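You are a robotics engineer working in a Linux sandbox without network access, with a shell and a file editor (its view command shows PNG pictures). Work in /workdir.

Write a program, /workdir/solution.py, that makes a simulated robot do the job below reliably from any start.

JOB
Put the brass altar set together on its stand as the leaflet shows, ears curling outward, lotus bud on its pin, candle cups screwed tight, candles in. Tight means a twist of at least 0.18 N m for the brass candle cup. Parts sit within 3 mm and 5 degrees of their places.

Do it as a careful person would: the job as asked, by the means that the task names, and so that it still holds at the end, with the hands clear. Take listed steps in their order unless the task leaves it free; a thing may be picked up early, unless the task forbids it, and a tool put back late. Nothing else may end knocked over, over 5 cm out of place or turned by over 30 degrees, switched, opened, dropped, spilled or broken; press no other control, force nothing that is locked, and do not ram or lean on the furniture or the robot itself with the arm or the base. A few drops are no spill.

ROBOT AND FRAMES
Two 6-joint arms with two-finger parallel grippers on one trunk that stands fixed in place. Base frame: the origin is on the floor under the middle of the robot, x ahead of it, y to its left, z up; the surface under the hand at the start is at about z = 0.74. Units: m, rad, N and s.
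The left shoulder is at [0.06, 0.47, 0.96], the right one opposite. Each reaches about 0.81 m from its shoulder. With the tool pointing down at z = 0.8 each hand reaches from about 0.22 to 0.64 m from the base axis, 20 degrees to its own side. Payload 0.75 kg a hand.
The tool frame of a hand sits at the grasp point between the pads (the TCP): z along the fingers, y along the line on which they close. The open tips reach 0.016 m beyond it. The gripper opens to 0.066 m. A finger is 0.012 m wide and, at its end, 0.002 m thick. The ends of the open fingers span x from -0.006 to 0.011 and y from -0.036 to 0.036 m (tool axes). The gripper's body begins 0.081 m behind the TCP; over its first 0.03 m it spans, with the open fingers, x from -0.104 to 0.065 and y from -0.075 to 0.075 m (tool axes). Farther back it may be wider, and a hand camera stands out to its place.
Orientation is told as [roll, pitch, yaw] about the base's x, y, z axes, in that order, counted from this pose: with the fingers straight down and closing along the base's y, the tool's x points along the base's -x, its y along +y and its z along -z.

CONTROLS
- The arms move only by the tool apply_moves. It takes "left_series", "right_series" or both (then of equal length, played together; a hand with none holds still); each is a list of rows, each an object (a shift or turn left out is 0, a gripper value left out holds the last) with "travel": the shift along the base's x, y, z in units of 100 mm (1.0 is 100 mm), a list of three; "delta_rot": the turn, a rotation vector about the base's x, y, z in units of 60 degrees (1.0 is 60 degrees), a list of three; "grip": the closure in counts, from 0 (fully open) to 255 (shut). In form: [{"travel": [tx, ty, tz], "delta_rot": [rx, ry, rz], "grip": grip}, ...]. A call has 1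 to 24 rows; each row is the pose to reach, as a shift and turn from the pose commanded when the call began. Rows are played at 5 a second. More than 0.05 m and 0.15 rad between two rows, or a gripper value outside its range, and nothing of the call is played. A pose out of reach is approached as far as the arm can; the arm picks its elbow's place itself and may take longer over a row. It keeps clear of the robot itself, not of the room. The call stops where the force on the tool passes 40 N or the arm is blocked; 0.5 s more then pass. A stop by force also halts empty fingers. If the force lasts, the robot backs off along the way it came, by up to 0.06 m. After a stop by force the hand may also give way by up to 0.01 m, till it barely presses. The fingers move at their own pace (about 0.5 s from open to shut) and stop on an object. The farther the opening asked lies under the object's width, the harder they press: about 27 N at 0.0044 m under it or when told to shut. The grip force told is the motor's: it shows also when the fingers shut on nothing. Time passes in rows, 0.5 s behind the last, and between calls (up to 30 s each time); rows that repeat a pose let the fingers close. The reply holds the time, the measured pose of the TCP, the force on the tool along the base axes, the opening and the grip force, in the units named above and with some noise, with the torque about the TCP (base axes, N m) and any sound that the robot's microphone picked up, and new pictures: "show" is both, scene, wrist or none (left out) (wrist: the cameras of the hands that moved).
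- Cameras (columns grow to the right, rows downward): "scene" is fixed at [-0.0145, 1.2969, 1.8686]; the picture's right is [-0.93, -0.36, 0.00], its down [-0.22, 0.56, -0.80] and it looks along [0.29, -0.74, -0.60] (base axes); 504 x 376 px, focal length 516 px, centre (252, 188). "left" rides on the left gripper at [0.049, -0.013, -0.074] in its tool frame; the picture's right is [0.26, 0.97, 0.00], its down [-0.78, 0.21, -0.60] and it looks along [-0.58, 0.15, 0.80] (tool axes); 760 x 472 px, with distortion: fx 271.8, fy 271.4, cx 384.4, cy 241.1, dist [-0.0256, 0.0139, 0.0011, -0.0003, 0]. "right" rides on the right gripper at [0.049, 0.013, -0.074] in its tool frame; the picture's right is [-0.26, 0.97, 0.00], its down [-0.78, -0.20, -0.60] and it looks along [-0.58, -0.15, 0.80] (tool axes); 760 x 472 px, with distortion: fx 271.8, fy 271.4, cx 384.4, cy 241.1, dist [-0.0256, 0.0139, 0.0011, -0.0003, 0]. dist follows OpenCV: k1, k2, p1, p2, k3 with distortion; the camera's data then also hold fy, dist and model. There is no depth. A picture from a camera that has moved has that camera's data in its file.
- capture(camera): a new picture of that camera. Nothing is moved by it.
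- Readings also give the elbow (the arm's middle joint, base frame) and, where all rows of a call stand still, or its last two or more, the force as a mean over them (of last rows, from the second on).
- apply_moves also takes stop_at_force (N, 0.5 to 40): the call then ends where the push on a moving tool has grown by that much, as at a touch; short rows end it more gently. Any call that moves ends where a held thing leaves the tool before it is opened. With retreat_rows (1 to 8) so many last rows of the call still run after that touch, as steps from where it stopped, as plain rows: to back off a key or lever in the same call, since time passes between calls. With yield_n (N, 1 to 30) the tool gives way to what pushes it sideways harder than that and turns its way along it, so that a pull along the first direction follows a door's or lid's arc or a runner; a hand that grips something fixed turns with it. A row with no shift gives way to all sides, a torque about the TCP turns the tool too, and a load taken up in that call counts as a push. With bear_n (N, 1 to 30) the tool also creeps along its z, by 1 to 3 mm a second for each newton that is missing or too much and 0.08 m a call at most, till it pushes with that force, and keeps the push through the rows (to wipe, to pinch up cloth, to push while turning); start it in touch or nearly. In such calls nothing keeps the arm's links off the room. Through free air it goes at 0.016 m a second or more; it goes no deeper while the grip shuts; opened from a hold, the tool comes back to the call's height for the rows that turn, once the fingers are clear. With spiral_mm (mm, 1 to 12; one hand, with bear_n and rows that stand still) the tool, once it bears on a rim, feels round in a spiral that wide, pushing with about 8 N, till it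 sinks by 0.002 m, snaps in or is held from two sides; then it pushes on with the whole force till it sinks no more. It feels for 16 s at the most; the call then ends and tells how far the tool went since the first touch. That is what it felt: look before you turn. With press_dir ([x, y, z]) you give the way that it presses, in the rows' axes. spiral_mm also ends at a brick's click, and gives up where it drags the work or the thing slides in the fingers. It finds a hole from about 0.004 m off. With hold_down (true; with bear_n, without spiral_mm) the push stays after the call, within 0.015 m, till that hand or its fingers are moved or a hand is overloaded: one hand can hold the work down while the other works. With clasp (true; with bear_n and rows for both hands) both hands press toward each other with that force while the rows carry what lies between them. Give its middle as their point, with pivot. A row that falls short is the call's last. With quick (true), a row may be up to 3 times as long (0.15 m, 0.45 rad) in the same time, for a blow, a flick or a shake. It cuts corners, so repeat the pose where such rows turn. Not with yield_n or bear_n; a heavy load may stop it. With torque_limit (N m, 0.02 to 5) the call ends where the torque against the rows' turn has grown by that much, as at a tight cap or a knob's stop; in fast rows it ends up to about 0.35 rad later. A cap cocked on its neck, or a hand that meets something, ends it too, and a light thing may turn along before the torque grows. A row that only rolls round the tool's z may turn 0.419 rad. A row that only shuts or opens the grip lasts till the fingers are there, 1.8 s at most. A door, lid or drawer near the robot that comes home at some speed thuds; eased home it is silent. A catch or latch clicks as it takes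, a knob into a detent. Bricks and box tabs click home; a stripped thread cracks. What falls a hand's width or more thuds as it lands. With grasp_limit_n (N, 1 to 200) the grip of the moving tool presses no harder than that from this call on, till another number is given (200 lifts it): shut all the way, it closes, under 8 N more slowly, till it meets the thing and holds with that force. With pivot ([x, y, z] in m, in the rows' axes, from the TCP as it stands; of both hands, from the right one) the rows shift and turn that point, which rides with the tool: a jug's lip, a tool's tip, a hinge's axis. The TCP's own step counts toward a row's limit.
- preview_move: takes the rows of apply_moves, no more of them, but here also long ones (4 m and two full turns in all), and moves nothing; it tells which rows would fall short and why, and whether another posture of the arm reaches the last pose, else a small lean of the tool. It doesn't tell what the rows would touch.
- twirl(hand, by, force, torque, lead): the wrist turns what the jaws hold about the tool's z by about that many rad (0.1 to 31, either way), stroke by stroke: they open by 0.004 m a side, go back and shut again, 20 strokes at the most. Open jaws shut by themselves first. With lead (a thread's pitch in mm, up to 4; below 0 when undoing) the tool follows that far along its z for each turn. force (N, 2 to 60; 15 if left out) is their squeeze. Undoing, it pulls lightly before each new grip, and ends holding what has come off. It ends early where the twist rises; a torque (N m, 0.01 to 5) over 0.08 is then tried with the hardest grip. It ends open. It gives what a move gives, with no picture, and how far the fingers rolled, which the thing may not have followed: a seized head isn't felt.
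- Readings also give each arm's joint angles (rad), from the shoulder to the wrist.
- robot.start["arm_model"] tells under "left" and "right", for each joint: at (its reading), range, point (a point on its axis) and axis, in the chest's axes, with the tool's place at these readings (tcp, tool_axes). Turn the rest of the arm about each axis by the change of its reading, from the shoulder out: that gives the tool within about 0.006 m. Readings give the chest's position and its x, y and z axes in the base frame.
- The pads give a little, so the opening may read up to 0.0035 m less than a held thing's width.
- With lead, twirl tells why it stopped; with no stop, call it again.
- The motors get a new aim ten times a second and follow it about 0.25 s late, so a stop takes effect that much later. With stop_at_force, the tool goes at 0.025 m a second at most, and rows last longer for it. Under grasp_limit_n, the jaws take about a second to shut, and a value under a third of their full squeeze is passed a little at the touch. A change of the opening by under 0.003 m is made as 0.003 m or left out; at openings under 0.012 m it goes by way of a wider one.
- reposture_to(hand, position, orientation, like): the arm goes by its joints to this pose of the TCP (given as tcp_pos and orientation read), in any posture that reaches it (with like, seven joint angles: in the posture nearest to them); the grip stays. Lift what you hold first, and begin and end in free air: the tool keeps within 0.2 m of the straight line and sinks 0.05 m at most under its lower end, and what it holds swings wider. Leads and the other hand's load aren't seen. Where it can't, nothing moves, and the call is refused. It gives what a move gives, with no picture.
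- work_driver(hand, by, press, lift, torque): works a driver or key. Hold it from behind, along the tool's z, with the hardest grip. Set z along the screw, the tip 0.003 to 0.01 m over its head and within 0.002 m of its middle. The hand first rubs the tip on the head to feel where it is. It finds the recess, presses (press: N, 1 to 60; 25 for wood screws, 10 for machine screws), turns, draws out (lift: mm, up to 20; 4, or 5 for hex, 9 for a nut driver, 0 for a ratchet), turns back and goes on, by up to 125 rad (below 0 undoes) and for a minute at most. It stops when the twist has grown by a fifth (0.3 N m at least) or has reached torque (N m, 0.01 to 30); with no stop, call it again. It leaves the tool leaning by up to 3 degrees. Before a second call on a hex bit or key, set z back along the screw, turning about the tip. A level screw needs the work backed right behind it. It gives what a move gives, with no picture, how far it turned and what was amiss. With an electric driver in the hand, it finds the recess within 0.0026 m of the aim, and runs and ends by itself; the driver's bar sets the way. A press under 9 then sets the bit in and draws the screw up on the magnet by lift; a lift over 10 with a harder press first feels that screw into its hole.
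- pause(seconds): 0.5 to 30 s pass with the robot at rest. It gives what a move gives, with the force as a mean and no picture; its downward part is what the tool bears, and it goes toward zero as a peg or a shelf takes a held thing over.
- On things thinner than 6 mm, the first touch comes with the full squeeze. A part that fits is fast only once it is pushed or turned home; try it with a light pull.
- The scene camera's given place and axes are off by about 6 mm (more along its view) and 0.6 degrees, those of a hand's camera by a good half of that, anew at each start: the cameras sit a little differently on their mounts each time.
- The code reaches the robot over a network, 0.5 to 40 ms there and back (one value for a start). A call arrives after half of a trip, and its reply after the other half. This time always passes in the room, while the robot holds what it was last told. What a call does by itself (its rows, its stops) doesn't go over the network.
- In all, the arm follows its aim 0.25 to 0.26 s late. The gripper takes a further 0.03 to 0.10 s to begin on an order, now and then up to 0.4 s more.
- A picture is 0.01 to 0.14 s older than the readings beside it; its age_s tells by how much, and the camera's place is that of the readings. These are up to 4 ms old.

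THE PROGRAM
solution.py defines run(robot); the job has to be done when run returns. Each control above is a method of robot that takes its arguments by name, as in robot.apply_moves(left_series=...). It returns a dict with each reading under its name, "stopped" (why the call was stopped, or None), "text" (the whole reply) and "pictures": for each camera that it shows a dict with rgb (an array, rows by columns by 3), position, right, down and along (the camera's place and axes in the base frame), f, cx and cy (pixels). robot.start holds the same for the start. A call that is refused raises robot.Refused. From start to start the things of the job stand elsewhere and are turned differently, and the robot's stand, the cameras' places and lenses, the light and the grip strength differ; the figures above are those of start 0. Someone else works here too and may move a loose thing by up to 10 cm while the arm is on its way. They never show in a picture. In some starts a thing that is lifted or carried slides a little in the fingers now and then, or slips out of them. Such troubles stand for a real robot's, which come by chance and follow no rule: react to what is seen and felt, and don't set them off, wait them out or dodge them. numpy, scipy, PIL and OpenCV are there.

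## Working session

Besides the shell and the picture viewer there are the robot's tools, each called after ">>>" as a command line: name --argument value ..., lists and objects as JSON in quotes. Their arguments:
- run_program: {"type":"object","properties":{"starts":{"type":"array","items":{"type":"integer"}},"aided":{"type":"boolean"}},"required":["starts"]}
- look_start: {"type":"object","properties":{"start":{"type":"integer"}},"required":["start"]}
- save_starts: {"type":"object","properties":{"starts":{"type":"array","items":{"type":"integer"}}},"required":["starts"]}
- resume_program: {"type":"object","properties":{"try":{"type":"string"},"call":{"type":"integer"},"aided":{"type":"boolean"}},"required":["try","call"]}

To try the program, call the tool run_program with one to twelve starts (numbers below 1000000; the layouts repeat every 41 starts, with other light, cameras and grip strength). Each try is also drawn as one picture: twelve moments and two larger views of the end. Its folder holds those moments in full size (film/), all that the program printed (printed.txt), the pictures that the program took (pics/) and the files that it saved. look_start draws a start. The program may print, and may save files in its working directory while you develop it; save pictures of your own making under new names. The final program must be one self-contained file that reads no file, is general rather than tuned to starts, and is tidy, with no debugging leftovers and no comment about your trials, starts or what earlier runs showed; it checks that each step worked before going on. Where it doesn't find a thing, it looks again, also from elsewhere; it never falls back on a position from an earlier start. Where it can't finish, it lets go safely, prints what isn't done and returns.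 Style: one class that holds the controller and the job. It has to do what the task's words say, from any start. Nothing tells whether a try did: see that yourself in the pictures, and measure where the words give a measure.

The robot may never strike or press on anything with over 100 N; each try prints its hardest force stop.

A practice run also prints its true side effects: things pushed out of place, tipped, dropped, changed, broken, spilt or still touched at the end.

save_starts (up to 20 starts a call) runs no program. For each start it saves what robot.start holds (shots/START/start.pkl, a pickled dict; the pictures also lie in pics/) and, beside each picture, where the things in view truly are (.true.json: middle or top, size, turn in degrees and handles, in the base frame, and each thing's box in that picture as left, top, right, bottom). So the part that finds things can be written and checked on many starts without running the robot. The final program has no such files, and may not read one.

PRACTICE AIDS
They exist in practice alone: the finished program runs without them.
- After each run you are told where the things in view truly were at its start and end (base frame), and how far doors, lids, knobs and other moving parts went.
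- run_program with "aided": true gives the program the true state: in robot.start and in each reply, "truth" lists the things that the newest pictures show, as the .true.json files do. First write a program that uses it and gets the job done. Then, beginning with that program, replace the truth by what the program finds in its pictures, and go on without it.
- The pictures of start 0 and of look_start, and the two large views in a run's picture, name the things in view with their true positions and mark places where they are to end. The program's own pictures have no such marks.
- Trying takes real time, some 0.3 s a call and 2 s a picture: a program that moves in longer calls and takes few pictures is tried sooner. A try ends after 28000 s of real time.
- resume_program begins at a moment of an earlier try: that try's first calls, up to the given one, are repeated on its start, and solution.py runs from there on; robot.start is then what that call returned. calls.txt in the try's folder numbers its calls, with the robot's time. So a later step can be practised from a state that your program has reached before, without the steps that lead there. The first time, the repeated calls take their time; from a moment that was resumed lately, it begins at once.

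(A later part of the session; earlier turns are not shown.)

```bash
cd /workdir; ls; wc -l src/* dev/*.py; cat src/a_head.py src/b_shapes.py
```

```text
dev
pics
runs
shots
solution.py
src
start0
   161 src/a_head.py
   131 src/b_shapes.py
   266 src/c_vision.py
   109 src/d_grasps.py
   122 src/e_estimate.py
   132 src/f_find.py
   147 src/g_plan.py
    44 src/h_motion.py
    33 dev/base0.py
    39 dev/base1.py
    97 dev/calib.py
    19 dev/crop.py
    33 dev/exp1.py
    16 dev/exp2.py
    12 dev/exp3.py
    14 dev/exp4.py
    70 dev/exp_base.py
    17 dev/geo.py
    54 dev/lib.py
    15 dev/logger.py
    71 dev/models.py
    14 dev/mont.py
    12 dev/show.py
     7 dev/t1.py
    15 dev/t10.py
     9 dev/t11.py
    47 dev/t12.py
    20 dev/t13.py
     8 dev/t14.py
     6 dev/t15.py
    38 dev/t16.py
     9 dev/t17.py
    11 dev/t18.py
     6 dev/t19.py
    31 dev/t2.py
    10 dev/t20.py
    25 dev/t21.py
    18 dev/t22.py
     8 dev/t3.py
    15 dev/t4.py
    14 dev/t5.py
    12 dev/t6.py
    24 dev/t7.py
    51 dev/t8.py
    30 dev/t9.py
   119 dev/vis.py
  2161 total
"""Puts the brass altar set together on its stand with two soft arms and their hand cameras."""
import itertools
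from types import SimpleNamespace as Record

import cv2
import numpy as np
from numpy.linalg import inv, norm
from scipy.linalg import block_diag
from scipy.optimize import linear_sum_assignment
from scipy.spatial import ConvexHull
from scipy.spatial.transform import Rotation

MM = 0.001
DEG = np.pi / 180
TABLE = 0.74
UP = np.array([0.0, 0.0, 1.0])


# ---------------------------------------------------------------- rigid frames

def frame(place=(0, 0, 0), axes=np.eye(3)):
    """Homogeneous frames from places and axes; both may be stacks."""
    place, axes = np.asarray(place, float), np.asarray(axes, float)
    pose = np.zeros(np.broadcast_shapes(place.shape[:-1], axes.shape[:-2]) + (4, 4))
    pose[..., :3, :3], pose[..., :3, 3], pose[..., 3, 3] = axes, place, 1
    return pose


def turn(vector):
    return Rotation.from_rotvec(np.reshape(vector, (-1, 3))).as_matrix().reshape(np.shape(vector) + (3,))


def euler(order, *angles):
    """Axes after turns about the named axes, each taken along by the turns before it."""
    axes = np.eye(3)
    for name, angle in zip(order, angles):
        cross, angle = np.cross(np.eye(3), np.eye(3)['XYZ'.index(name)]), np.asarray(angle)[..., None, None]
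        axes = axes @ (np.eye(3) + np.sin(angle) * cross + (1 - np.cos(angle)) * (cross @ cross))
    return axes


def upright(x, y, z, yaw=0.0):
    return frame(np.stack(np.broadcast_arrays(x, y, z), -1), euler('Z', yaw))


def pointing(tilt, heading, roll=0.0):
    """Tool axes with the fingers tilted from straight down toward a heading."""
    return euler('ZYZ', heading, np.pi - tilt, roll)


def carry(pose, points):
    return np.asarray(points) @ pose[..., :3, :3].swapaxes(-1, -2) + pose[..., None, :3, 3]


def shifted(pose, shift):
    return frame(pose[..., :3, 3] + shift, pose[..., :3, :3])


def nudged(pose, step):
    """The pose after a shift and a turn about its own origin, both in the outer axes."""
    return frame(pose[..., :3, 3] + step[..., :3], turn(step[..., 3:]) @ pose[..., :3, :3])


def gap(goal, pose):
    """The step that nudges pose onto goal."""
    rotation = Rotation.from_matrix(goal[..., :3, :3] @ pose[..., :3, :3].swapaxes(-1, -2))
    return np.concatenate([goal[..., :3, 3] - pose[..., :3, 3], rotation.as_rotvec()], -1)


def wrap(angle):
    return (angle + np.pi) % (2 * np.pi) - np.pi


# ---------------------------------------------------------------- arm kinematics

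def make_arm(side, start):
    """Link lengths, joint senses and ranges of one arm, taken from the robot's own description."""
    model = start['arm_model'][side]
    index = [i for i, axis in enumerate(model['axis']) if norm(axis) > 0.5]
    points, axes = np.array(model['point'])[index], np.array(model['axis'])[index]
    upper, fore, hand = points[2] - points[1], points[4] - points[2], model['tcp'] - points[4]
    sense = np.sign([axes[0, 2], 1, 1, axes[3] @ fore, 1, axes[5] @ hand])
    outward = np.cross(axes[1], UP)
    return Record(
        side=side, index=index, sense=sense, shoulder=points[1] + start['chest position'],
        upper=norm(upper), fore=norm(fore), hand=norm(hand),
        crank=np.arctan2(upper @ outward, upper[2]) - model['at'][index[1]],
        limits=np.sort(np.array(model['range'])[index] * sense[:, None]).T)


def forward(arm, q):
    """Tool poses for joint angles: waist, shoulder, elbow, forearm roll, wrist pitch, wrist roll."""
    waist, shoulder, elbow, *wrist = np.moveaxis(q, -1, 0)
    fore = euler('ZY', waist, shoulder + elbow)
    axes = fore @ euler('ZYZ', *wrist)
    upper = euler('ZY', waist, shoulder + arm.crank)
    return frame(arm.shoulder + arm.upper * upper[..., 2] + arm.fore * fore[..., 2] + arm.hand * axes[..., 2], axes)


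def inverse(arm, pose, near=np.zeros(6)):
    """Joint angles for tool poses, the wrist on the branch nearer to `near`; the elbow is straight out of reach."""
    x, y, z = np.moveaxis(pose[..., :3, 3] - arm.hand * pose[..., :3, 2] - arm.shoulder, -1, 0)
    span = np.sqrt(x * x + y * y + z * z)
    bend = np.arccos(np.clip((span ** 2 - arm.upper ** 2 - arm.fore ** 2) / (2 * arm.upper * arm.fore), -1, 1))
    lean = np.arccos(z / span) - np.arctan2(arm.fore * np.sin(bend), arm.upper + arm.fore * np.cos(bend))
    waist = np.arctan2(y, x)
    m = euler('ZY', waist, lean + bend).swapaxes(-1, -2) @ pose[..., :3, :3]
    roll = np.arctan2(m[..., 1, 2], m[..., 0, 2])
    twist = wrap(np.arctan2(m[..., 1, 0] - m[..., 0, 1], m[..., 0, 0] + m[..., 1, 1]) - roll)
    flip = abs(wrap(roll - near[..., 3])) > np.pi / 2
    pitch = np.arccos(np.clip(m[..., 2, 2], -1, 1)) * (1 - 2 * flip)
    return np.stack([waist, lean - arm.crank, bend + arm.crank,
                     wrap(roll + np.pi * flip), pitch, wrap(twist + np.pi * flip)], -1)


def wrist_loads(q):
    """Smoothed sense of the hand's weight on the three wrist joints, which takes up their play."""
    fore = euler('ZY', q[..., 0], q[..., 1] + q[..., 2])
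    pitch = (fore @ euler('ZY', q[..., 3], 0))[..., 1]
    axes = fore @ euler('ZYZ', q[..., 3], q[..., 4], q[..., 5])
    moment = np.cross(axes @ HAND_WEIGHT, -UP)
    loads = np.stack([(moment * axis).sum(-1) for axis in (fore[..., 2], pitch, axes[..., 2])], -1)
    return np.tanh(loads / 0.03)


HAND_WEIGHT = 7.8 * np.array([-0.01, 0.0, 0.09])
JOINTS, BASE, PLAY, SLACK = slice(0, 6), slice(6, 12), slice(12, 15), slice(15, 21)
ARM_DOUBT = np.r_[np.array([1.5, 1, 1, 3, 3, 3.5]) * DEG, np.array([5, 5, 2]) * MM, [0.4 * DEG] * 3,
                  [0.6 * DEG] * 3, [0.8 * MM] * 3, [0.25 * DEG] * 3]
DRAG = np.array([0.2, 0.55, 0.45, 0.3, 0.35, 0.3]) * DEG
SAG_LIMIT = np.array([0.3, 2.5, 2, 1, 1.5, 0.6]) * DEG


def joint_errors(errors, q):
    return errors[JOINTS] + np.concatenate([0 * q[..., :3], errors[PLAY] * wrist_loads(q)], -1)


def base_error(arm, errors):
    return nudged(frame(arm.shoulder), errors[BASE]) @ frame(-arm.shoulder)


def true_pose(arm, q, errors=None):
    """Where the tool really is at joint readings q."""
    errors = arm.errors if errors is None else errors
    return nudged(base_error(arm, errors) @ forward(arm, q + joint_errors(errors, q)), errors[SLACK])


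def joints_for(arm, pose, near=np.zeros(6)):
    """The joint readings at which the tool really has this pose."""
    q = inverse(arm, inv(base_error(arm, arm.errors)) @ nudged(pose, -arm.errors[SLACK]), near)
    return q - joint_errors(arm.errors, q - arm.errors[JOINTS])


def read_arm(arm, reply):
    """Joint readings, refined by the finer reading of the tool's pose, and that pose."""
    q = np.array(reply[arm.side + '_joint angles'])[arm.index] * arm.sense
    pose = frame(reply[arm.side + '_tcp_pos'], euler('ZYX', *reply[arm.side + '_orientation'][::-1]) @ pointing(0, 0))
    weight = np.array([1, 1, 1, 0.1, 0.1, 0.1]) * 10
    here = forward(arm, q)
    slope = gap(forward(arm, q + 1e-5 * np.eye(6)), here).T / 1e-5 * weight[:, None]
    return q + np.linalg.solve(slope.T @ slope + np.eye(6), slope.T @ (gap(pose, here) * weight)), pose


# ---------------------------------------------------------------- shapes of the parts (mm, origin under the middle)

TURNED = {  # convex pieces as (radius, height) outlines, and the radii of the circles on the top face
    'bell': ([[(22.5, 0), (22.5, 9), (16.7, 17.7), (8.1, 26.1)], [(8, 25.6), (11, 26.8), (11, 30)]], [3.1]),
    'vase': ([[(11.5, 0), (11.5, 2.8), (9, 5.3)], [(9, 5.3), (14.4, 15), (16.3, 22), (16.3, 29), (13.9, 33), (7.2, 38.3)],
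              [(7.2, 38.3), (11, 42), (11, 45)]], [3.1]),
    'pan': ([[(10, 0), (28.8, 7.4), (28.8, 14.5)]], [26.7, 9.2, 3.1]),
    'neck': ([[(10, 0), (10, 2.3), (7.1, 5.4)], [(7.1, 5.4), (11.8, 7.8), (11.8, 15.5), (7.2, 19)],
              [(7.2, 19), (10.4, 21), (10.4, 24)]], [3.1]),
    'cup': ([[(12, 0), (13.3, 1.5), (13.3, 28)], [(13.3, 28), (15.6, 33), (15.6, 34)]], [8]),
    'bud': ([[(10, 0), (10, 1), (7.5, 3.4)],
             [(7.5, 3.4), (11.7, 8.2), (12.9, 16), (11.4, 24), (5.6, 32), (0.6, 37)]], []),
    'candle': ([[(6.5, 0), (6.5, 57.4), (3, 63)]], []),
}
ROD_SPAN, ROD_TOP, FOOT_TOP, PLATE_TOP = 135, 161, 36, 38.8
SOCKET_SPAN, SOCKET_TOP, POT_TOP = 48.5, 62, 74
SLOTS, CANDLE_HOLES, CANDLE_SEAT, HOLDER_TOP = (12, 67.7), (-38, -82), 4, 20
THREADED = ('bell', 'vase', 'pan', 'neck')
EAR_OUTER = [(-5.3, 0), (-3.6, 12.2), (2.9, 24.4), (12, 32.9), (22, 38.9)]
EAR_INNER = [(5.3, 0), (7.4, 12.1), (12.6, 23.8), (18.7, 29.5), (23.8, 34.3)]
SIGNS = list(itertools.product((-1, 1), repeat=2))


def ring(radius, z, x=0, y=0, count=28):
    angles = np.arange(count) * 2 * np.pi / count
    return np.c_[x + radius * np.cos(angles), y + radius * np.sin(angles), np.full(count, float(z))]


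def lathe(outline, x=0, y=0, count=28):
    return np.vstack([ring(radius, z, x, y, count) for radius, z in outline])


def oblong(a, b, z, x=0, y=0):
    return np.array([[x - a, y - b, z], [x + a, y - b, z], [x + a, y + b, z], [x - a, y + b, z]], float)


def block(levels, x=0, bevel=0):
    """A stack of oblongs, each (half length, half width, height)."""
    cuts = [(0, bevel), (bevel, 0)] if bevel else [(0, 0)]
    return np.vstack([oblong(a - i, b - j, z, x) for a, b, z in levels for i, j in cuts])


def prism(points, half_width):
    return np.array([[x, y, z] for x, z in points for y in (-half_width, half_width)], float)


def make_shape(solids, marks=(), rim_only=False):
    """Edges, faces and bounding primitives of a union of convex solids, with flat loops drawn on it."""
    solids = [np.asarray(solid, float) * MM for solid in solids]
    planes, ends, normals = [], [], []
    for solid in solids:
        hull = ConvexHull(solid)
        planes.append(hull.equations[np.unique(hull.equations.round(5), axis=0, return_index=True)[1]])
        face, corner = np.nonzero(hull.neighbors > np.arange(len(hull.neighbors))[:, None])
        sides = hull.equations[np.c_[face, hull.neighbors[face, corner]], :3]
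        bent = (sides[:, 0] * sides[:, 1]).sum(1) < 0.9999
        ends.append(solid[hull.simplices[face[:, None], (corner[:, None] + [1, 2]) % 3]][bent])
        normals.append(sides[bent])
    sharp = [(sides[:, 0] * sides[:, 1]).sum(1) < 0.82 for sides in normals]
    for loop in marks:
        ends.append(np.stack([loop, np.roll(loop, -1, 0)], 1) * MM)
        normals.append(np.tile(UP, (len(loop), 2, 1)))
        sharp.append(np.ones(len(loop), bool))
    low, high = np.array([s.min(0) for s in solids]), np.array([s.max(0) for s in solids])
    centres, halves, middle = (low + high) / 2, (high - low) / 2, (low.min(0) + high.max(0)) / 2
    turned = [norm((s - c)[:, :2], axis=1).max() < 1.01 * h[:2].min() for s, c, h in zip(solids, centres, halves)]
    corners = np.vstack(solids)
    return Record(solids=solids, corners=corners, planes=np.vstack(planes),
                  first=np.cumsum([0] + [len(p) for p in planes[:-1]]), ends=np.vstack(ends),
                  normals=np.vstack(normals), sharp=np.concatenate(sharp), rim_only=rim_only,
                  centres=centres, halves=halves, rounding=halves[:, 0] * turned,
                  middle=middle, radius=norm(corners - middle, axis=1).max())


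def make_shapes():
    shapes = {}
    for kind, (pieces, circles) in TURNED.items():
        top = pieces[-1][-1][1]
        shapes[kind] = make_shape([lathe(piece, count=36) for piece in pieces], [ring(r, top) for r in circles])
    rods = (-ROD_SPAN, ROD_SPAN)
    shapes['stand'] = make_shape(
        [block([(182.9, 63, 7.7), (183.8, 63.9, 9.7), (183.8, 63.9, 22.2), (183.4, 63.5, 23.7), (182.3, 62.4, 24.8),
                (180.8, 60.9, 25.2)], bevel=1.5),
         block([(50.7, 38, 25.2), (50.7, 38, 28.5)]), block([(46, 32, 28.5), (46, 32, PLATE_TOP)])]
        + [lathe([(34, 25.2), (34, 29.7), (26.2, FOOT_TOP)], x, count=40) for x in rods]
        + [lathe([(2.9, FOOT_TOP), (2.9, ROD_TOP)], x, count=16) for x in rods],
        [ring(5.6, PLATE_TOP, 28 * i, 16 * j, 16) for i, j in SIGNS])
    shapes['holder'] = make_shape([block([(100, 22, 0), (100, 22, 20)])], [oblong(4, 7.2, 20, x) for x in SLOTS])
    shapes['pot'] = make_shape(
        [block([(40, 26, 48.7), (40, 26, POT_TOP)]), block([(37, 19.7, 25.8), (40.3, 28.3, 35.8), (40.3, 28.3, 48.7)], bevel=4)]
        + [block([(9.5, 10.6, 44.9), (9.5, 10.6, SOCKET_TOP)], 47.6 * i) for i in (-1, 1)]
        + [lathe([(3.6, 0), (7.3, 25.8)], 28 * i, 16 * j, 12) for i, j in SIGNS],
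        [oblong(36.1, 22.4, POT_TOP)] + [oblong(4.45, 6.6, SOCKET_TOP, SOCKET_SPAN * i) for i in (-1, 1)])
    shapes['lid'] = make_shape(
        [block([(34.4, 20, 0), (34.4, 20, 6.5)]),
         np.vstack([block([(39.3, 27.1, 6.5), (39.3, 27.1, 10.1)], bevel=4.8),
                    block([(33.1, 20.4, 20.2), (11.1, 11.3, 30.4)], bevel=2)]),
         lathe([(10.7, 28.4), (10.7, 39.4)]), lathe([(3, 39.4), (3, 47.7), (1.5, 50)], count=12)])
    shapes['ear'] = make_shape(
        [block([(2.5, 4.9, -14.5), (3.8, 6.2, -11.7), (3.8, 6.2, 0)]), prism(ring(4.8, 0, 25.9, 38.4, 16)[:, :2], 8)]
        + [prism(EAR_OUTER[i:i + 2] + EAR_INNER[i:i + 2], 8) for i in range(4)], rim_only=True)
    return shapes


def finger_solids(opening):
    """Blade, heel and root of both fingers in tool axes; their inner faces close in toward the tips."""
    def slab(points):
        return np.array([[x, opening / MM / 2 + 0.099 * (15 - z) + side * thick, z]
                         for x, z, thick in points for side in (0, 1)])
    blade = slab([(-2.6, 15.3, 1.8), (7.1, 15.3, 1.8), (16.1, -30.5, 17.6), (19.5, -44, 19.7), (-26.9, -51.6, 20)])
    heel = slab([(x, z, 19.7) for x, z, _ in ring(9.6, 0, 16.5, -50, 16)])
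    root = slab([(-26.9, -51.6, 19.7), (16.9, -51.6, 19.7), (16.9, -81, 21), (-22.4, -81, 21)])
    return [solid * [1, side, 1] for solid in (blade, heel, root) for side in (1, -1)]


def distance_to(shape, points):
    """Distance of points, given in the shape's axes, from the boxes and cylinders round its pieces."""
    beyond = abs(points[..., None, :] - shape.centres) - shape.halves
    flat = np.maximum(beyond[..., :2] + shape.rounding[:, None], 0)
    side = np.hypot(flat[..., 0], flat[..., 1]) - shape.rounding
    return np.hypot(np.maximum(side, 0), np.maximum(beyond[..., 2], 0)).min(-1)


def rests(kind):
    """The poses, but for their place, in which a part is laid out on the table."""
    if kind == 'ear':
        ways = frame(8 * MM * UP, euler('X', np.array([90, -90]) * DEG))
        return (upright(0, 0, TABLE, np.arange(0, 360, 12) * DEG)[:, None] @ ways).reshape(-1, 4, 4)
    return upright(0, 0, TABLE, np.arange(0, 180, 180 if kind in TURNED else 6 if kind == 'holder' else 12) * DEG)
```

```bash
cd /workdir; cat src/c_vision.py src/d_grasps.py
```

```text
# ---------------------------------------------------------------- pictures

def camera_pose(picture):
    axes = np.array([picture['right'], picture['down'], picture['along']], float).T
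    return frame(picture['position'], Rotation.from_matrix(axes).as_matrix())


def make_view(picture):
    """A picture with its lens, its log colours, their slopes, and how much warmer than the table each pixel is."""
    logs = cv2.GaussianBlur(np.log(picture['rgb'].astype(np.float32) + 25), (0, 0), 0.7)
    warmth = logs[..., 0] - logs[..., 2]
    table = np.median(np.append(warmth[(warmth < -0.03) & (logs[..., 1] > np.log(100))], -0.25))
    colours = logs * 3 ** 0.5 + logs.mean(2, keepdims=True) * (3 ** -0.5 - 3 ** 0.5)
    soft = cv2.GaussianBlur(colours, (0, 0), 0.8)
    return Record(rgb=picture['rgb'], colours=colours, foreground=np.clip((warmth - float(table) - 0.15) / 0.35, 0, 1),
                  slopes=[cv2.Sobel(soft, cv2.CV_32F, i, 1 - i, scale=0.25) for i in (1, 0)],
                  focal=np.array([picture['f'], picture.get('fy', picture['f'])]),
                  centre=np.array([picture['cx'], picture['cy']]), lens=np.array(picture.get('dist', np.zeros(5))),
                  free=np.ones(warmth.shape, np.float32))


def pixels(view, points):
    """Pixels of points given in the camera's axes; points far outside the field of view stay outside."""
    flat = points[..., :2] / np.maximum(points[..., 2:], 1e-3)
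    x, y = flat[..., 0], flat[..., 1]
    k1, k2, p1, p2, _ = view.lens
    square = np.minimum(x * x + y * y, 4)
    gain = 1 + k1 * square + k2 * square ** 2 + np.clip(2 * p1 * y + 2 * p2 * x, -0.1, 0.1)
    return np.stack([x * gain + p2 * square, y * gain + p1 * square], -1) * view.focal + view.centre


def project(view, points):
    return pixels(view, (points - view.pose[:3, 3]) @ view.pose[:3, :3])


def sample(image, spots):
    """Bilinear samples at a 2-D array of pixels; zero outside the picture."""
    return cv2.remap(image, np.clip(spots, -9, 9999).astype(np.float32), None, cv2.INTER_LINEAR)


def silhouette(view, solids, pose):
    """The pixels that convex solids cover."""
    covered = np.zeros(view.free.shape, np.uint8)
    for solid in solids:
        points = carry(inv(view.pose) @ pose, solid)
        front, back = points[points[:, 2] >= 0.004], points[points[:, 2] < 0.004]
        if len(front):
            share = (front[:, None, 2:] - 0.004) / (front[:, None, 2:] - back[:, 2:])
            points = np.vstack([front, (front[:, None] + share * (back - front[:, None])).reshape(-1, 3)])
            points = points / points[:, 2:]
            loop = points[cv2.convexHull(points[:, :2].astype(np.float32), returnPoints=False)[:, 0]]
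            loop = np.linspace(loop, np.roll(loop, -1, 0), 12, endpoint=False, axis=1).reshape(-1, 3)
            cv2.fillPoly(covered, [(np.clip(pixels(view, loop), -2e4, 2e4) * 16).astype(np.int32)], 1, shift=4)
    return covered


def hidden(shape, points, eye):
    """Which points the shape hides from the eye, all in the shape's axes."""
    here = points @ shape.planes[:, :3].T + shape.planes[:, 3]
    there = shape.planes[:, :3] @ eye + shape.planes[:, 3]
    with np.errstate(divide='ignore', invalid='ignore'):
        share = here / (here - there)
    enter = np.maximum.reduceat(np.where(here > 0, np.where(there > 0, 2, share), 0), shape.first, axis=1)
    leave = np.minimum.reduceat(np.where((here <= 0) & (there > 0), share, 1), shape.first, axis=1)
    return (enter < leave).any(1)


def outline(view, shape, pose, others=(), spacing=3.0, rim_only=False):
    """Evenly spaced points on the visible edges of a shape, with their pixels and outward normals."""
    eye = carry(inv(pose), view.pose[None, :3, 3])[0]
    facing = ((eye - shape.ends[:, :1]) * shape.normals).sum(2) > 0
    limb = facing[:, 0] != facing[:, 1]
    rim_only = rim_only or shape.rim_only
    edges = np.nonzero(limb if rim_only else limb | (facing[:, 0] & shape.sharp))[0]
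    start, along = shape.ends[edges, 0], shape.ends[edges, 1] - shape.ends[edges, 0]
    sight = start + along / 2 - eye
    counts = norm(np.cross(along, sight), axis=1) / np.maximum((sight ** 2).sum(1), 9e-4) * view.focal[0] / spacing
    marks = np.arange(0.5, counts.sum() - 1e-6)
    i = np.searchsorted(np.cumsum(counts), marks)
    points = start[i] + along[i] * (1 - (np.cumsum(counts)[i] - marks) / counts[i])[:, None]
    outward = shape.normals[edges[i]].sum(1)
    outward /= norm(outward, axis=1)[:, None] + 1e-9
    across = np.cross(along[i], points - eye)
    across *= (np.where((across * outward).sum(1) < 0, -1, 1) / (norm(across, axis=1) + 1e-12))[:, None]
    spots = project(view, carry(pose, points))
    keep = sample(view.free, spots[None])[0] > 0.99 if len(i) else np.zeros(0, bool)
    keep[keep] = ~hidden(shape, (points + 2e-4 * outward)[keep], eye)
    if rim_only:
        keep[keep] = ~hidden(shape, (eye + 3 * (points + 3e-4 * across - eye))[keep], eye)
    for other, place in others:
        relative = inv(place) @ pose
        origin = carry(relative, eye[None])[0]
        ends = carry(relative, points + 2e-4 * outward)
        rays = ends - origin
        share = np.clip((rays @ (other.middle - origin)) / (rays * rays).sum(1), 0, 1)
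        near = keep & (norm(origin + share[:, None] * rays - other.middle, axis=1) < other.radius)
        if near.any():
            keep[near] = ~hidden(other, ends[near], origin)
    points, spots = points[keep], spots[keep]
    tangent = project(view, carry(pose, points + 1e-3 * along[i][keep])) - spots
    normals = tangent[:, ::-1] * [1, -1] / (norm(tangent, axis=1)[:, None] + 1e-12)
    side = ((project(view, carry(pose, points + 1e-4 * across[keep])) - spots) * normals).sum(1)
    return Record(points=points, spots=spots, normals=normals * np.where(side < 0, -1, 1)[:, None],
                  limb=limb[edges[i]][keep], share=keep.mean() if len(keep) else 0.0)


def edges_near(view, line, reach):
    """Offsets and strengths of the colour steps along each normal of an outline."""
    steps = np.arange(-reach, reach + 0.01, 0.5)
    normals = line.normals[:, None]
    spots, tangents = line.spots[:, None] + steps[:, None] * normals, normals[..., ::-1] * [-1, 1]
    change = sum(sample(view.colours, spots + 0.7 * normals + k * tangents)
                 - sample(view.colours, spots - 0.7 * normals + k * tangents) for k in (-1, 0, 1)) / 3
    size = norm(change, axis=2) * (sample(view.free, spots) > 0.99)
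    before, at, after = size[:, :-2], size[:, 1:-1], size[:, 2:]
    peak = (at >= before) & (at > after) & (before > 0) & (after > 0)
    fine = np.clip((before - after) / np.minimum(before - 2 * at + after, -1e-6), -1, 1) / 4
    return steps[1:-1] + fine, peak * (at ** 2 / (at ** 2 + 0.15 ** 2)) ** 2


def pull(edges, at, width):
    """How far, and how surely, the picture's edges pull outline points that have moved by `at`."""
    offsets, strengths = edges
    offsets = offsets - at[:, None]
    weights = strengths * np.exp(-0.5 * (offsets / width) ** 2)
    total = weights.sum(1)
    return (weights * offsets).sum(1) / (total + 1e-9), total / (total + 0.25)


def pixel_slopes(view, pose, line):
    """Pixel shift along each normal for a step of the thing (shift, and turn about its origin)."""
    axes, levers = view.pose[:3, :3], line.points @ pose[:3, :3].T
    points = (pose[:3, 3] + levers - view.pose[:3, 3]) @ axes
    flat = line.normals * view.focal / points[:, 2:]
    shift = np.c_[flat, -(flat * points[:, :2]).sum(1) / points[:, 2]] @ axes.T
    return np.c_[shift, np.cross(levers, shift)]


def lever(offset):
    """Turns a step about one point into the same step about a point that lies `offset` from it."""
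    matrix = np.eye(6)
    matrix[:3, 3:] = np.cross(np.eye(3), offset).T
    return matrix


def contrast(view, line, poses, depth=2.0):
    """For each pose: summed foreground inside less outside the outline, and the number of points seen."""
    spots = project(view, carry(poses, line.points))
    seen = sample(view.free, spots)
    step = sample(view.foreground, spots - depth * line.normals) - sample(view.foreground, spots + depth * line.normals)
    return (step * seen).sum(1), seen.sum(1)


def edginess(view, line, poses):
    """For each pose: summed strength of the colour steps across the outline, and the number of points seen."""
    spots = project(view, carry(poses, line.points))
    seen = sample(view.free, spots)
    x, y = (sample(slope, spots) for slope in view.slopes)
    nx, ny = line.normals[:, :1], line.normals[:, 1:]
    across, along = ((x * nx + y * ny) ** 2).sum(2), ((y * nx - x * ny) ** 2).sum(2)
    return (np.maximum(across - 2 * along, 0) / (across + 0.15 ** 2) * seen).sum(1), seen.sum(1)


def match(views, shape, poses, others=(), measures=(contrast, edginess), spacing=4.0):
    """How well the pictures show the shape at each of some nearby poses (0 to 1), and on how many points."""
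    base = poses[norm(poses[:, :3, 3] - poses[:, :3, 3].mean(0), axis=1).argmin()]
    score, count = np.zeros(len(poses)), np.zeros(len(poses))
    for measure in measures:
        total, count = np.zeros(len(poses)), np.zeros(len(poses))
        for view in views:
            line = outline(view, shape, base, others, spacing, rim_only=measure is contrast)
            if len(line.points) >= 6:
                value, seen = measure(view, line, poses)
                total, count = total + value, count + seen
        score += total / (count + 8) / len(measures)
    return score, count


def lattice(*ranges):
    """All combinations of evenly spaced values; each range is (half extent, step)."""
    axes = [np.arange(-round(extent / step), round(extent / step) + 1) * step for extent, step in ranges]
    return np.stack(np.meshgrid(*axes, indexing='ij'), -1).reshape(-1, len(axes))


def seek(view, shape, pose, spread, others):
    """The step, within what the covariance `spread` allows, that brings an outline near the picture's edges."""
    random, stiffness = np.random.default_rng(0), inv(spread)
    step, cloud = np.zeros(6), spread
    size = shape.halves.max(0).min() * view.focal[0] / norm(carry(pose, shape.middle[None])[0] - view.pose[:3, 3])
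    for _ in range(9):
        line = outline(view, shape, nudged(pose, step), others, spacing=4 + size / 8)
        if len(line.points) < 8:
            break
        slopes = pixel_slopes(view, nudged(pose, step), line)
        blur = np.sqrt(((slopes @ cloud) * slopes).sum(1).mean())
        if blur < 1.2:
            break
        rim = outline(view, shape, nudged(pose, step), others, spacing=4 + size / 8, rim_only=True)
        steps = step + 1.3 * random.standard_normal((500, 6)) @ np.linalg.cholesky(cloud).T
        poses = nudged(pose, steps)
        score = edginess(view, line, poses)[0] / len(line.points) - 0.004 * ((steps @ stiffness) * steps).sum(1)
        if len(rim.points):
            score += contrast(view, rim, poses, np.clip(blur / 2, 2, 2 + size / 2))[0] / (len(rim.points) + 10)
        best = steps[np.argsort(-score)[:25]]
        step = best[:4].mean(0)
        cloud = (best - step).T @ (best - step) / len(best) + 0.03 * cloud
    return step


def fit(view, shape, pose, spread, others=()):
    """Aligns a shape with a picture: the step, the information gained, and the share of its edges that show."""
    stiffness, step = inv(spread), seek(view, shape, pose, spread, others)
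    for width in (2.0, 1.2, 0.9):
        moved, before = nudged(pose, step), step
        line = outline(view, shape, moved, others, spacing=2.5)
        if len(line.points) < 12:
            return Record(step=np.zeros(6), information=np.zeros((6, 6)), support=0.0, count=0, surprise=0.0, share=0.0)
        edges, slopes = edges_near(view, line, np.ceil(3 * width)), pixel_slopes(view, moved, line)
        for _ in range(3):
            offsets, weights = pull(edges, slopes @ (step - before), width)
            weighted = slopes.T * weights / (3 * width ** 2)
            step = step + np.linalg.solve(weighted @ slopes + stiffness, weighted @ offsets - stiffness @ step)
    return Record(step=step, information=weighted @ slopes, support=(weights * (abs(offsets) < 1)).mean(),
                  count=len(weights), surprise=np.sqrt(step @ stiffness @ step), share=line.share)


GRID = 2.5 * MM
GROUND = np.stack(np.meshgrid(np.arange(0.12, 0.86, GRID), np.arange(-0.76, 0.76, GRID), [0.0], indexing='ij'), -1)[:, :, 0]


def occupancy(views, height):
    """A map of the table that is high where all views show foreground at this height, and low where one doesn't."""
    points, total, weight = GROUND + height * UP, 0, 0
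    for view in views:
        spots = project(view, points)
        seen = sample(view.unexplained, spots) * np.minimum(0.3 / norm(points - view.pose[:3, 3], axis=2), 1) ** 2
        total, weight = total + seen * sample(view.foreground, spots), weight + seen
    return (((total + 0.03) / (weight + 0.06)) ** 2).astype(np.float32)


def footprint(shape, axes):
    """A filter that answers to the shape's outline from above, with free table round it."""
    half = int((shape.radius + norm(shape.middle)) / GRID) + 8
    inside = np.zeros((2 * half + 1, 2 * half + 1), np.uint8)
    for solid in shape.solids:
        cells = ((solid @ axes.T)[:, 1::-1] / GRID + half) * 16
        cv2.fillConvexPoly(inside, cv2.convexHull(cells.astype(np.int32)), 1, shift=4)
    around = cv2.dilate(inside, cv2.getStructuringElement(cv2.MORPH_ELLIPSE, (11, 11))) - inside
    return (inside / inside.sum() - around / around.sum()).astype(np.float32)


def clearest(views, point, count=7):
    """The views that show a point from nearest by."""
    worth = [sample(view.free, project(view, point + lattice(*[(0.012, 0.012)] * 3))[None]).mean()
             / norm(point - view.pose[:3, 3]) for view in views]
    return [views[i] for i in np.argsort(worth)[::-1][:count] if worth[i] > 0]


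def bore_shows(views, shape, pose):
    """How much darker than the face round it the middle of a part's top is (0 to 1)."""
    points = carry(pose, np.vstack([ring(1.2, 0, count=4), ring(6.5, 0, count=8)]) * MM + shape.corners[:, 2].max() * UP)
    spots = [project(view, points)[None] for view in views]
    shades = [sample(view.colours, at)[0].sum(1) for view, at in zip(views, spots) if sample(view.free, at).min() > 0.99]
    return np.median([np.clip(np.median(shade[4:]) - shade[:4].min(), 0, 1) for shade in shades]) if shades else 0.5


# ---------------------------------------------------------------- grasps and the room that a hand needs

ORDER = ('bell', 'vase', 'pan', 'neck', 'cup', 'pot', 'ear', 'lid', 'bud', 'candle')
STACK = {'bell': 36, 'vase': 66, 'pan': 111, 'neck': 126, 'cup': 150}
POT_SEAT, LID_RIM, KNOB_TOP, PIN_TOP, EAR_PEG, CUP_TOP, CUP_DEPTH = 28, 6.5, 39.4, 50, 14.5, 34, 16
ROUND_GRIPS = {  # height of the TCP over the part's foot and the part's width (mm), and the squeeze (N)
    'bell': (21, 46, 200), 'vase': (33, 34, 200), 'pan': (21.5, 58, 200), 'neck': (21, 24, 200), 'cup': (22, 31, 200),
    'bud': (24, 27, 200), 'candle': (50, 13, 14), 'lid': (51, 22, 200)}
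BACK_OFF, LIFT, HOVER = 55 * MM, 45 * MM, 20 * MM
UNFIT, RELAY_COST = 100.0, 7.0


def pad_grasp(point, closing, approach, pad=(2, 0, 9.5)):
    """The tool pose that lays a point of the pads, given in mm, on a point of a part."""
    axes = np.c_[np.cross(closing, approach), closing, approach]
    return frame((point - axes @ pad) * MM, axes)


def make_grasps(kind):
    """Tool poses in the part's frame, with the part's width, the squeeze and a dislike for each."""
    grasps = []
    if kind in ROUND_GRIPS:
        height, width, squeeze = ROUND_GRIPS[kind]
        tilts = np.array([0, 15, 30, 40, 45, 52, 60] + [70, 80] * (kind == 'candle')) * DEG
        for tilt, heading in itertools.product(tilts, np.arange(0, 180, 15 if kind == 'lid' else 180) * DEG):
            ahead = 7 * np.sin(tilt) - 2 * np.cos(tilt)
            pose = upright(0, 0, 0, heading) @ frame(np.array([-ahead, 0, height]) * MM, pointing(tilt, 0))
            grasps.append((pose, width, squeeze, (tilt - 40 * DEG) ** 2))
    elif kind == 'pot':
        for tilt, lean in itertools.product(np.arange(-40, 41, 10) * DEG, np.array([-6, 0, 6]) * DEG):
            axes = euler('X', lean) @ pointing(tilt, 0)
            grasps.append((pad_grasp(np.array([0, 0, 57]), axes[:, 1], axes[:, 2], (2, 0, 12)), 55, 200,
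                           tilt ** 2 + 60 * lean ** 2))
    else:
        normal, along, side = euler('Y', 26 * DEG)[:, 0], euler('Y', 26 * DEG)[:, 2], np.array([0, 1, 0])
        for sign, angle in itertools.product((-1, 1), np.arange(-105, 106, 15) * DEG):
            approach = np.sin(angle) * side - np.cos(angle) * along
            inset = np.sign(angle) * 4.5 * abs(np.sin(2 * angle))
            grasps.append((pad_grasp(np.array([4.8, -inset, 18.1]), sign * normal, approach), 11, 200, 0.3))
            if abs(angle) < 70 * DEG:
                approach = pointing(angle, 0)[:, 2]
                grasps.append((pad_grasp(np.array([4.8, 0, 18.1]), sign * side, approach), 16, 200, 0.3 * angle ** 2))
    poses, widths, squeezes, dislikes = map(np.array, zip(*grasps))
    yaws = np.arange(0, 360, 10 if kind in TURNED else 360 if kind == 'ear' else 180) * DEG
    return Record(poses=poses, widths=widths * MM, squeezes=squeezes, dislikes=dislikes, turns=upright(0, 0, 0, yaws))


def hand_spheres():
    """Spheres that fill the shut hand: centres, radii, and the side to which each moves as the hand opens."""
    spheres = []
    for z, side in itertools.product((14.5, 10, 5, 0, -7, -15, -25, -37, -51, -68), (-1, 1)):
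        radius = min(1.2 + 0.17 * (15 - z), 10)
        low, high = max(-4 - 0.34 * (15 - z), -27) + radius, min(9 + 0.22 * (15 - z), 25) - radius
        spheres += [(x, side * (radius + 0.099 * (15 - z)), z, radius, side) for x in np.linspace(low, high, 3)]
    spheres += [(0, y, -98, 24, 0) for y in (-56, -28, 0, 28, 56)]
    spheres += [(x, y, z, radius, 0) for y in (-12, 12)
                for x, z, radius in ((48, -92, 24), (24, -100, 24), (-40, -112, 25), (-80, -113, 28))]
    spheres += [(0, 0, z, 45, 0) for z in (-135, -170, -205)]
    spheres = np.array(spheres, float)
    return Record(centres=spheres[:, :3] * MM, radii=spheres[:, 3] * MM, sides=spheres[:, 4])


HAND = hand_spheres()


def arm_spheres(arm, q, openings):
    """Centres and radii of spheres on the hand and the forearm."""
    tools = true_pose(arm, q)
    centres = HAND.centres + np.multiply.outer(np.multiply.outer(openings, HAND.sides), [0, 0.5, 0])
    wrist = tools[..., :3, 3] - arm.hand * tools[..., :3, 2]
    fore = euler('ZY', q[..., 0], q[..., 1] + q[..., 2])[..., 2]
    forearm = wrist[..., None, :] - fore[..., None, :] * np.array([0.05, 0.1, 0.16])[:, None]
    return np.concatenate([carry(tools, centres), forearm], -2), np.r_[HAND.radii, [0.04] * 3]


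def clearances(centres, radii, obstacles, far=0.03):
    """For each obstacle, the least distance of each set of spheres from it, up to `far`."""
    gaps = []
    for shape, pose in obstacles:
        points = (centres - pose[:3, 3]) @ pose[:3, :3]
        low, high = shape.corners.min(0), shape.corners.max(0)
        near = (abs(points - (low + high) / 2) < (high - low) / 2 + radii[:, None] + far).all(-1)
        distance = np.full(near.shape, np.inf)
        distance[near] = distance_to(shape, points[near])
        gaps.append(np.minimum((distance - radii).min(-1), far))
    return np.array(gaps)


def strain(arm, q):
    """How awkward joint paths (paths, waypoints, joints) are for straight moves; UNFIT where they can't be done."""
    bend, pitch = q[..., 2] - arm.crank, abs(q[..., 4])
    margin = np.minimum(q - arm.limits[0], arm.limits[1] - q).min(-1)
    unfit = ((bend < 16 * DEG) | (bend > 150 * DEG) | (pitch < 12 * DEG) | (margin < 6 * DEG)).any(-1)
    unfit |= (abs(np.diff(q[..., 3], axis=-1)) > 50 * DEG).any(-1)
    cost = (np.maximum(50 * DEG - bend, 0) / (25 * DEG)) ** 2 + (np.maximum(bend - 120 * DEG, 0) / (20 * DEG)) ** 2
    cost += (np.maximum(30 * DEG - pitch, 0) / (14 * DEG)) ** 2 + 0.1 * (q[..., 3] ** 2 + q[..., 5] ** 2)
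    return np.where(unfit, UNFIT, cost.max(-1))


def handling_path(tools, rise):
    """The waypoints of a grasp or a release: along the fingers while empty, straight up and down while loaded."""
    empty = [tools @ frame((0, 0, -share * BACK_OFF)) for share in (1, 0.45, 0)]
    return np.stack(empty + [shifted(tools, share * rise * UP) for share in (0.3, 0.65, 1)], -3)


def open_for(width):
    return np.minimum(width + 16 * MM, 0.066)
```

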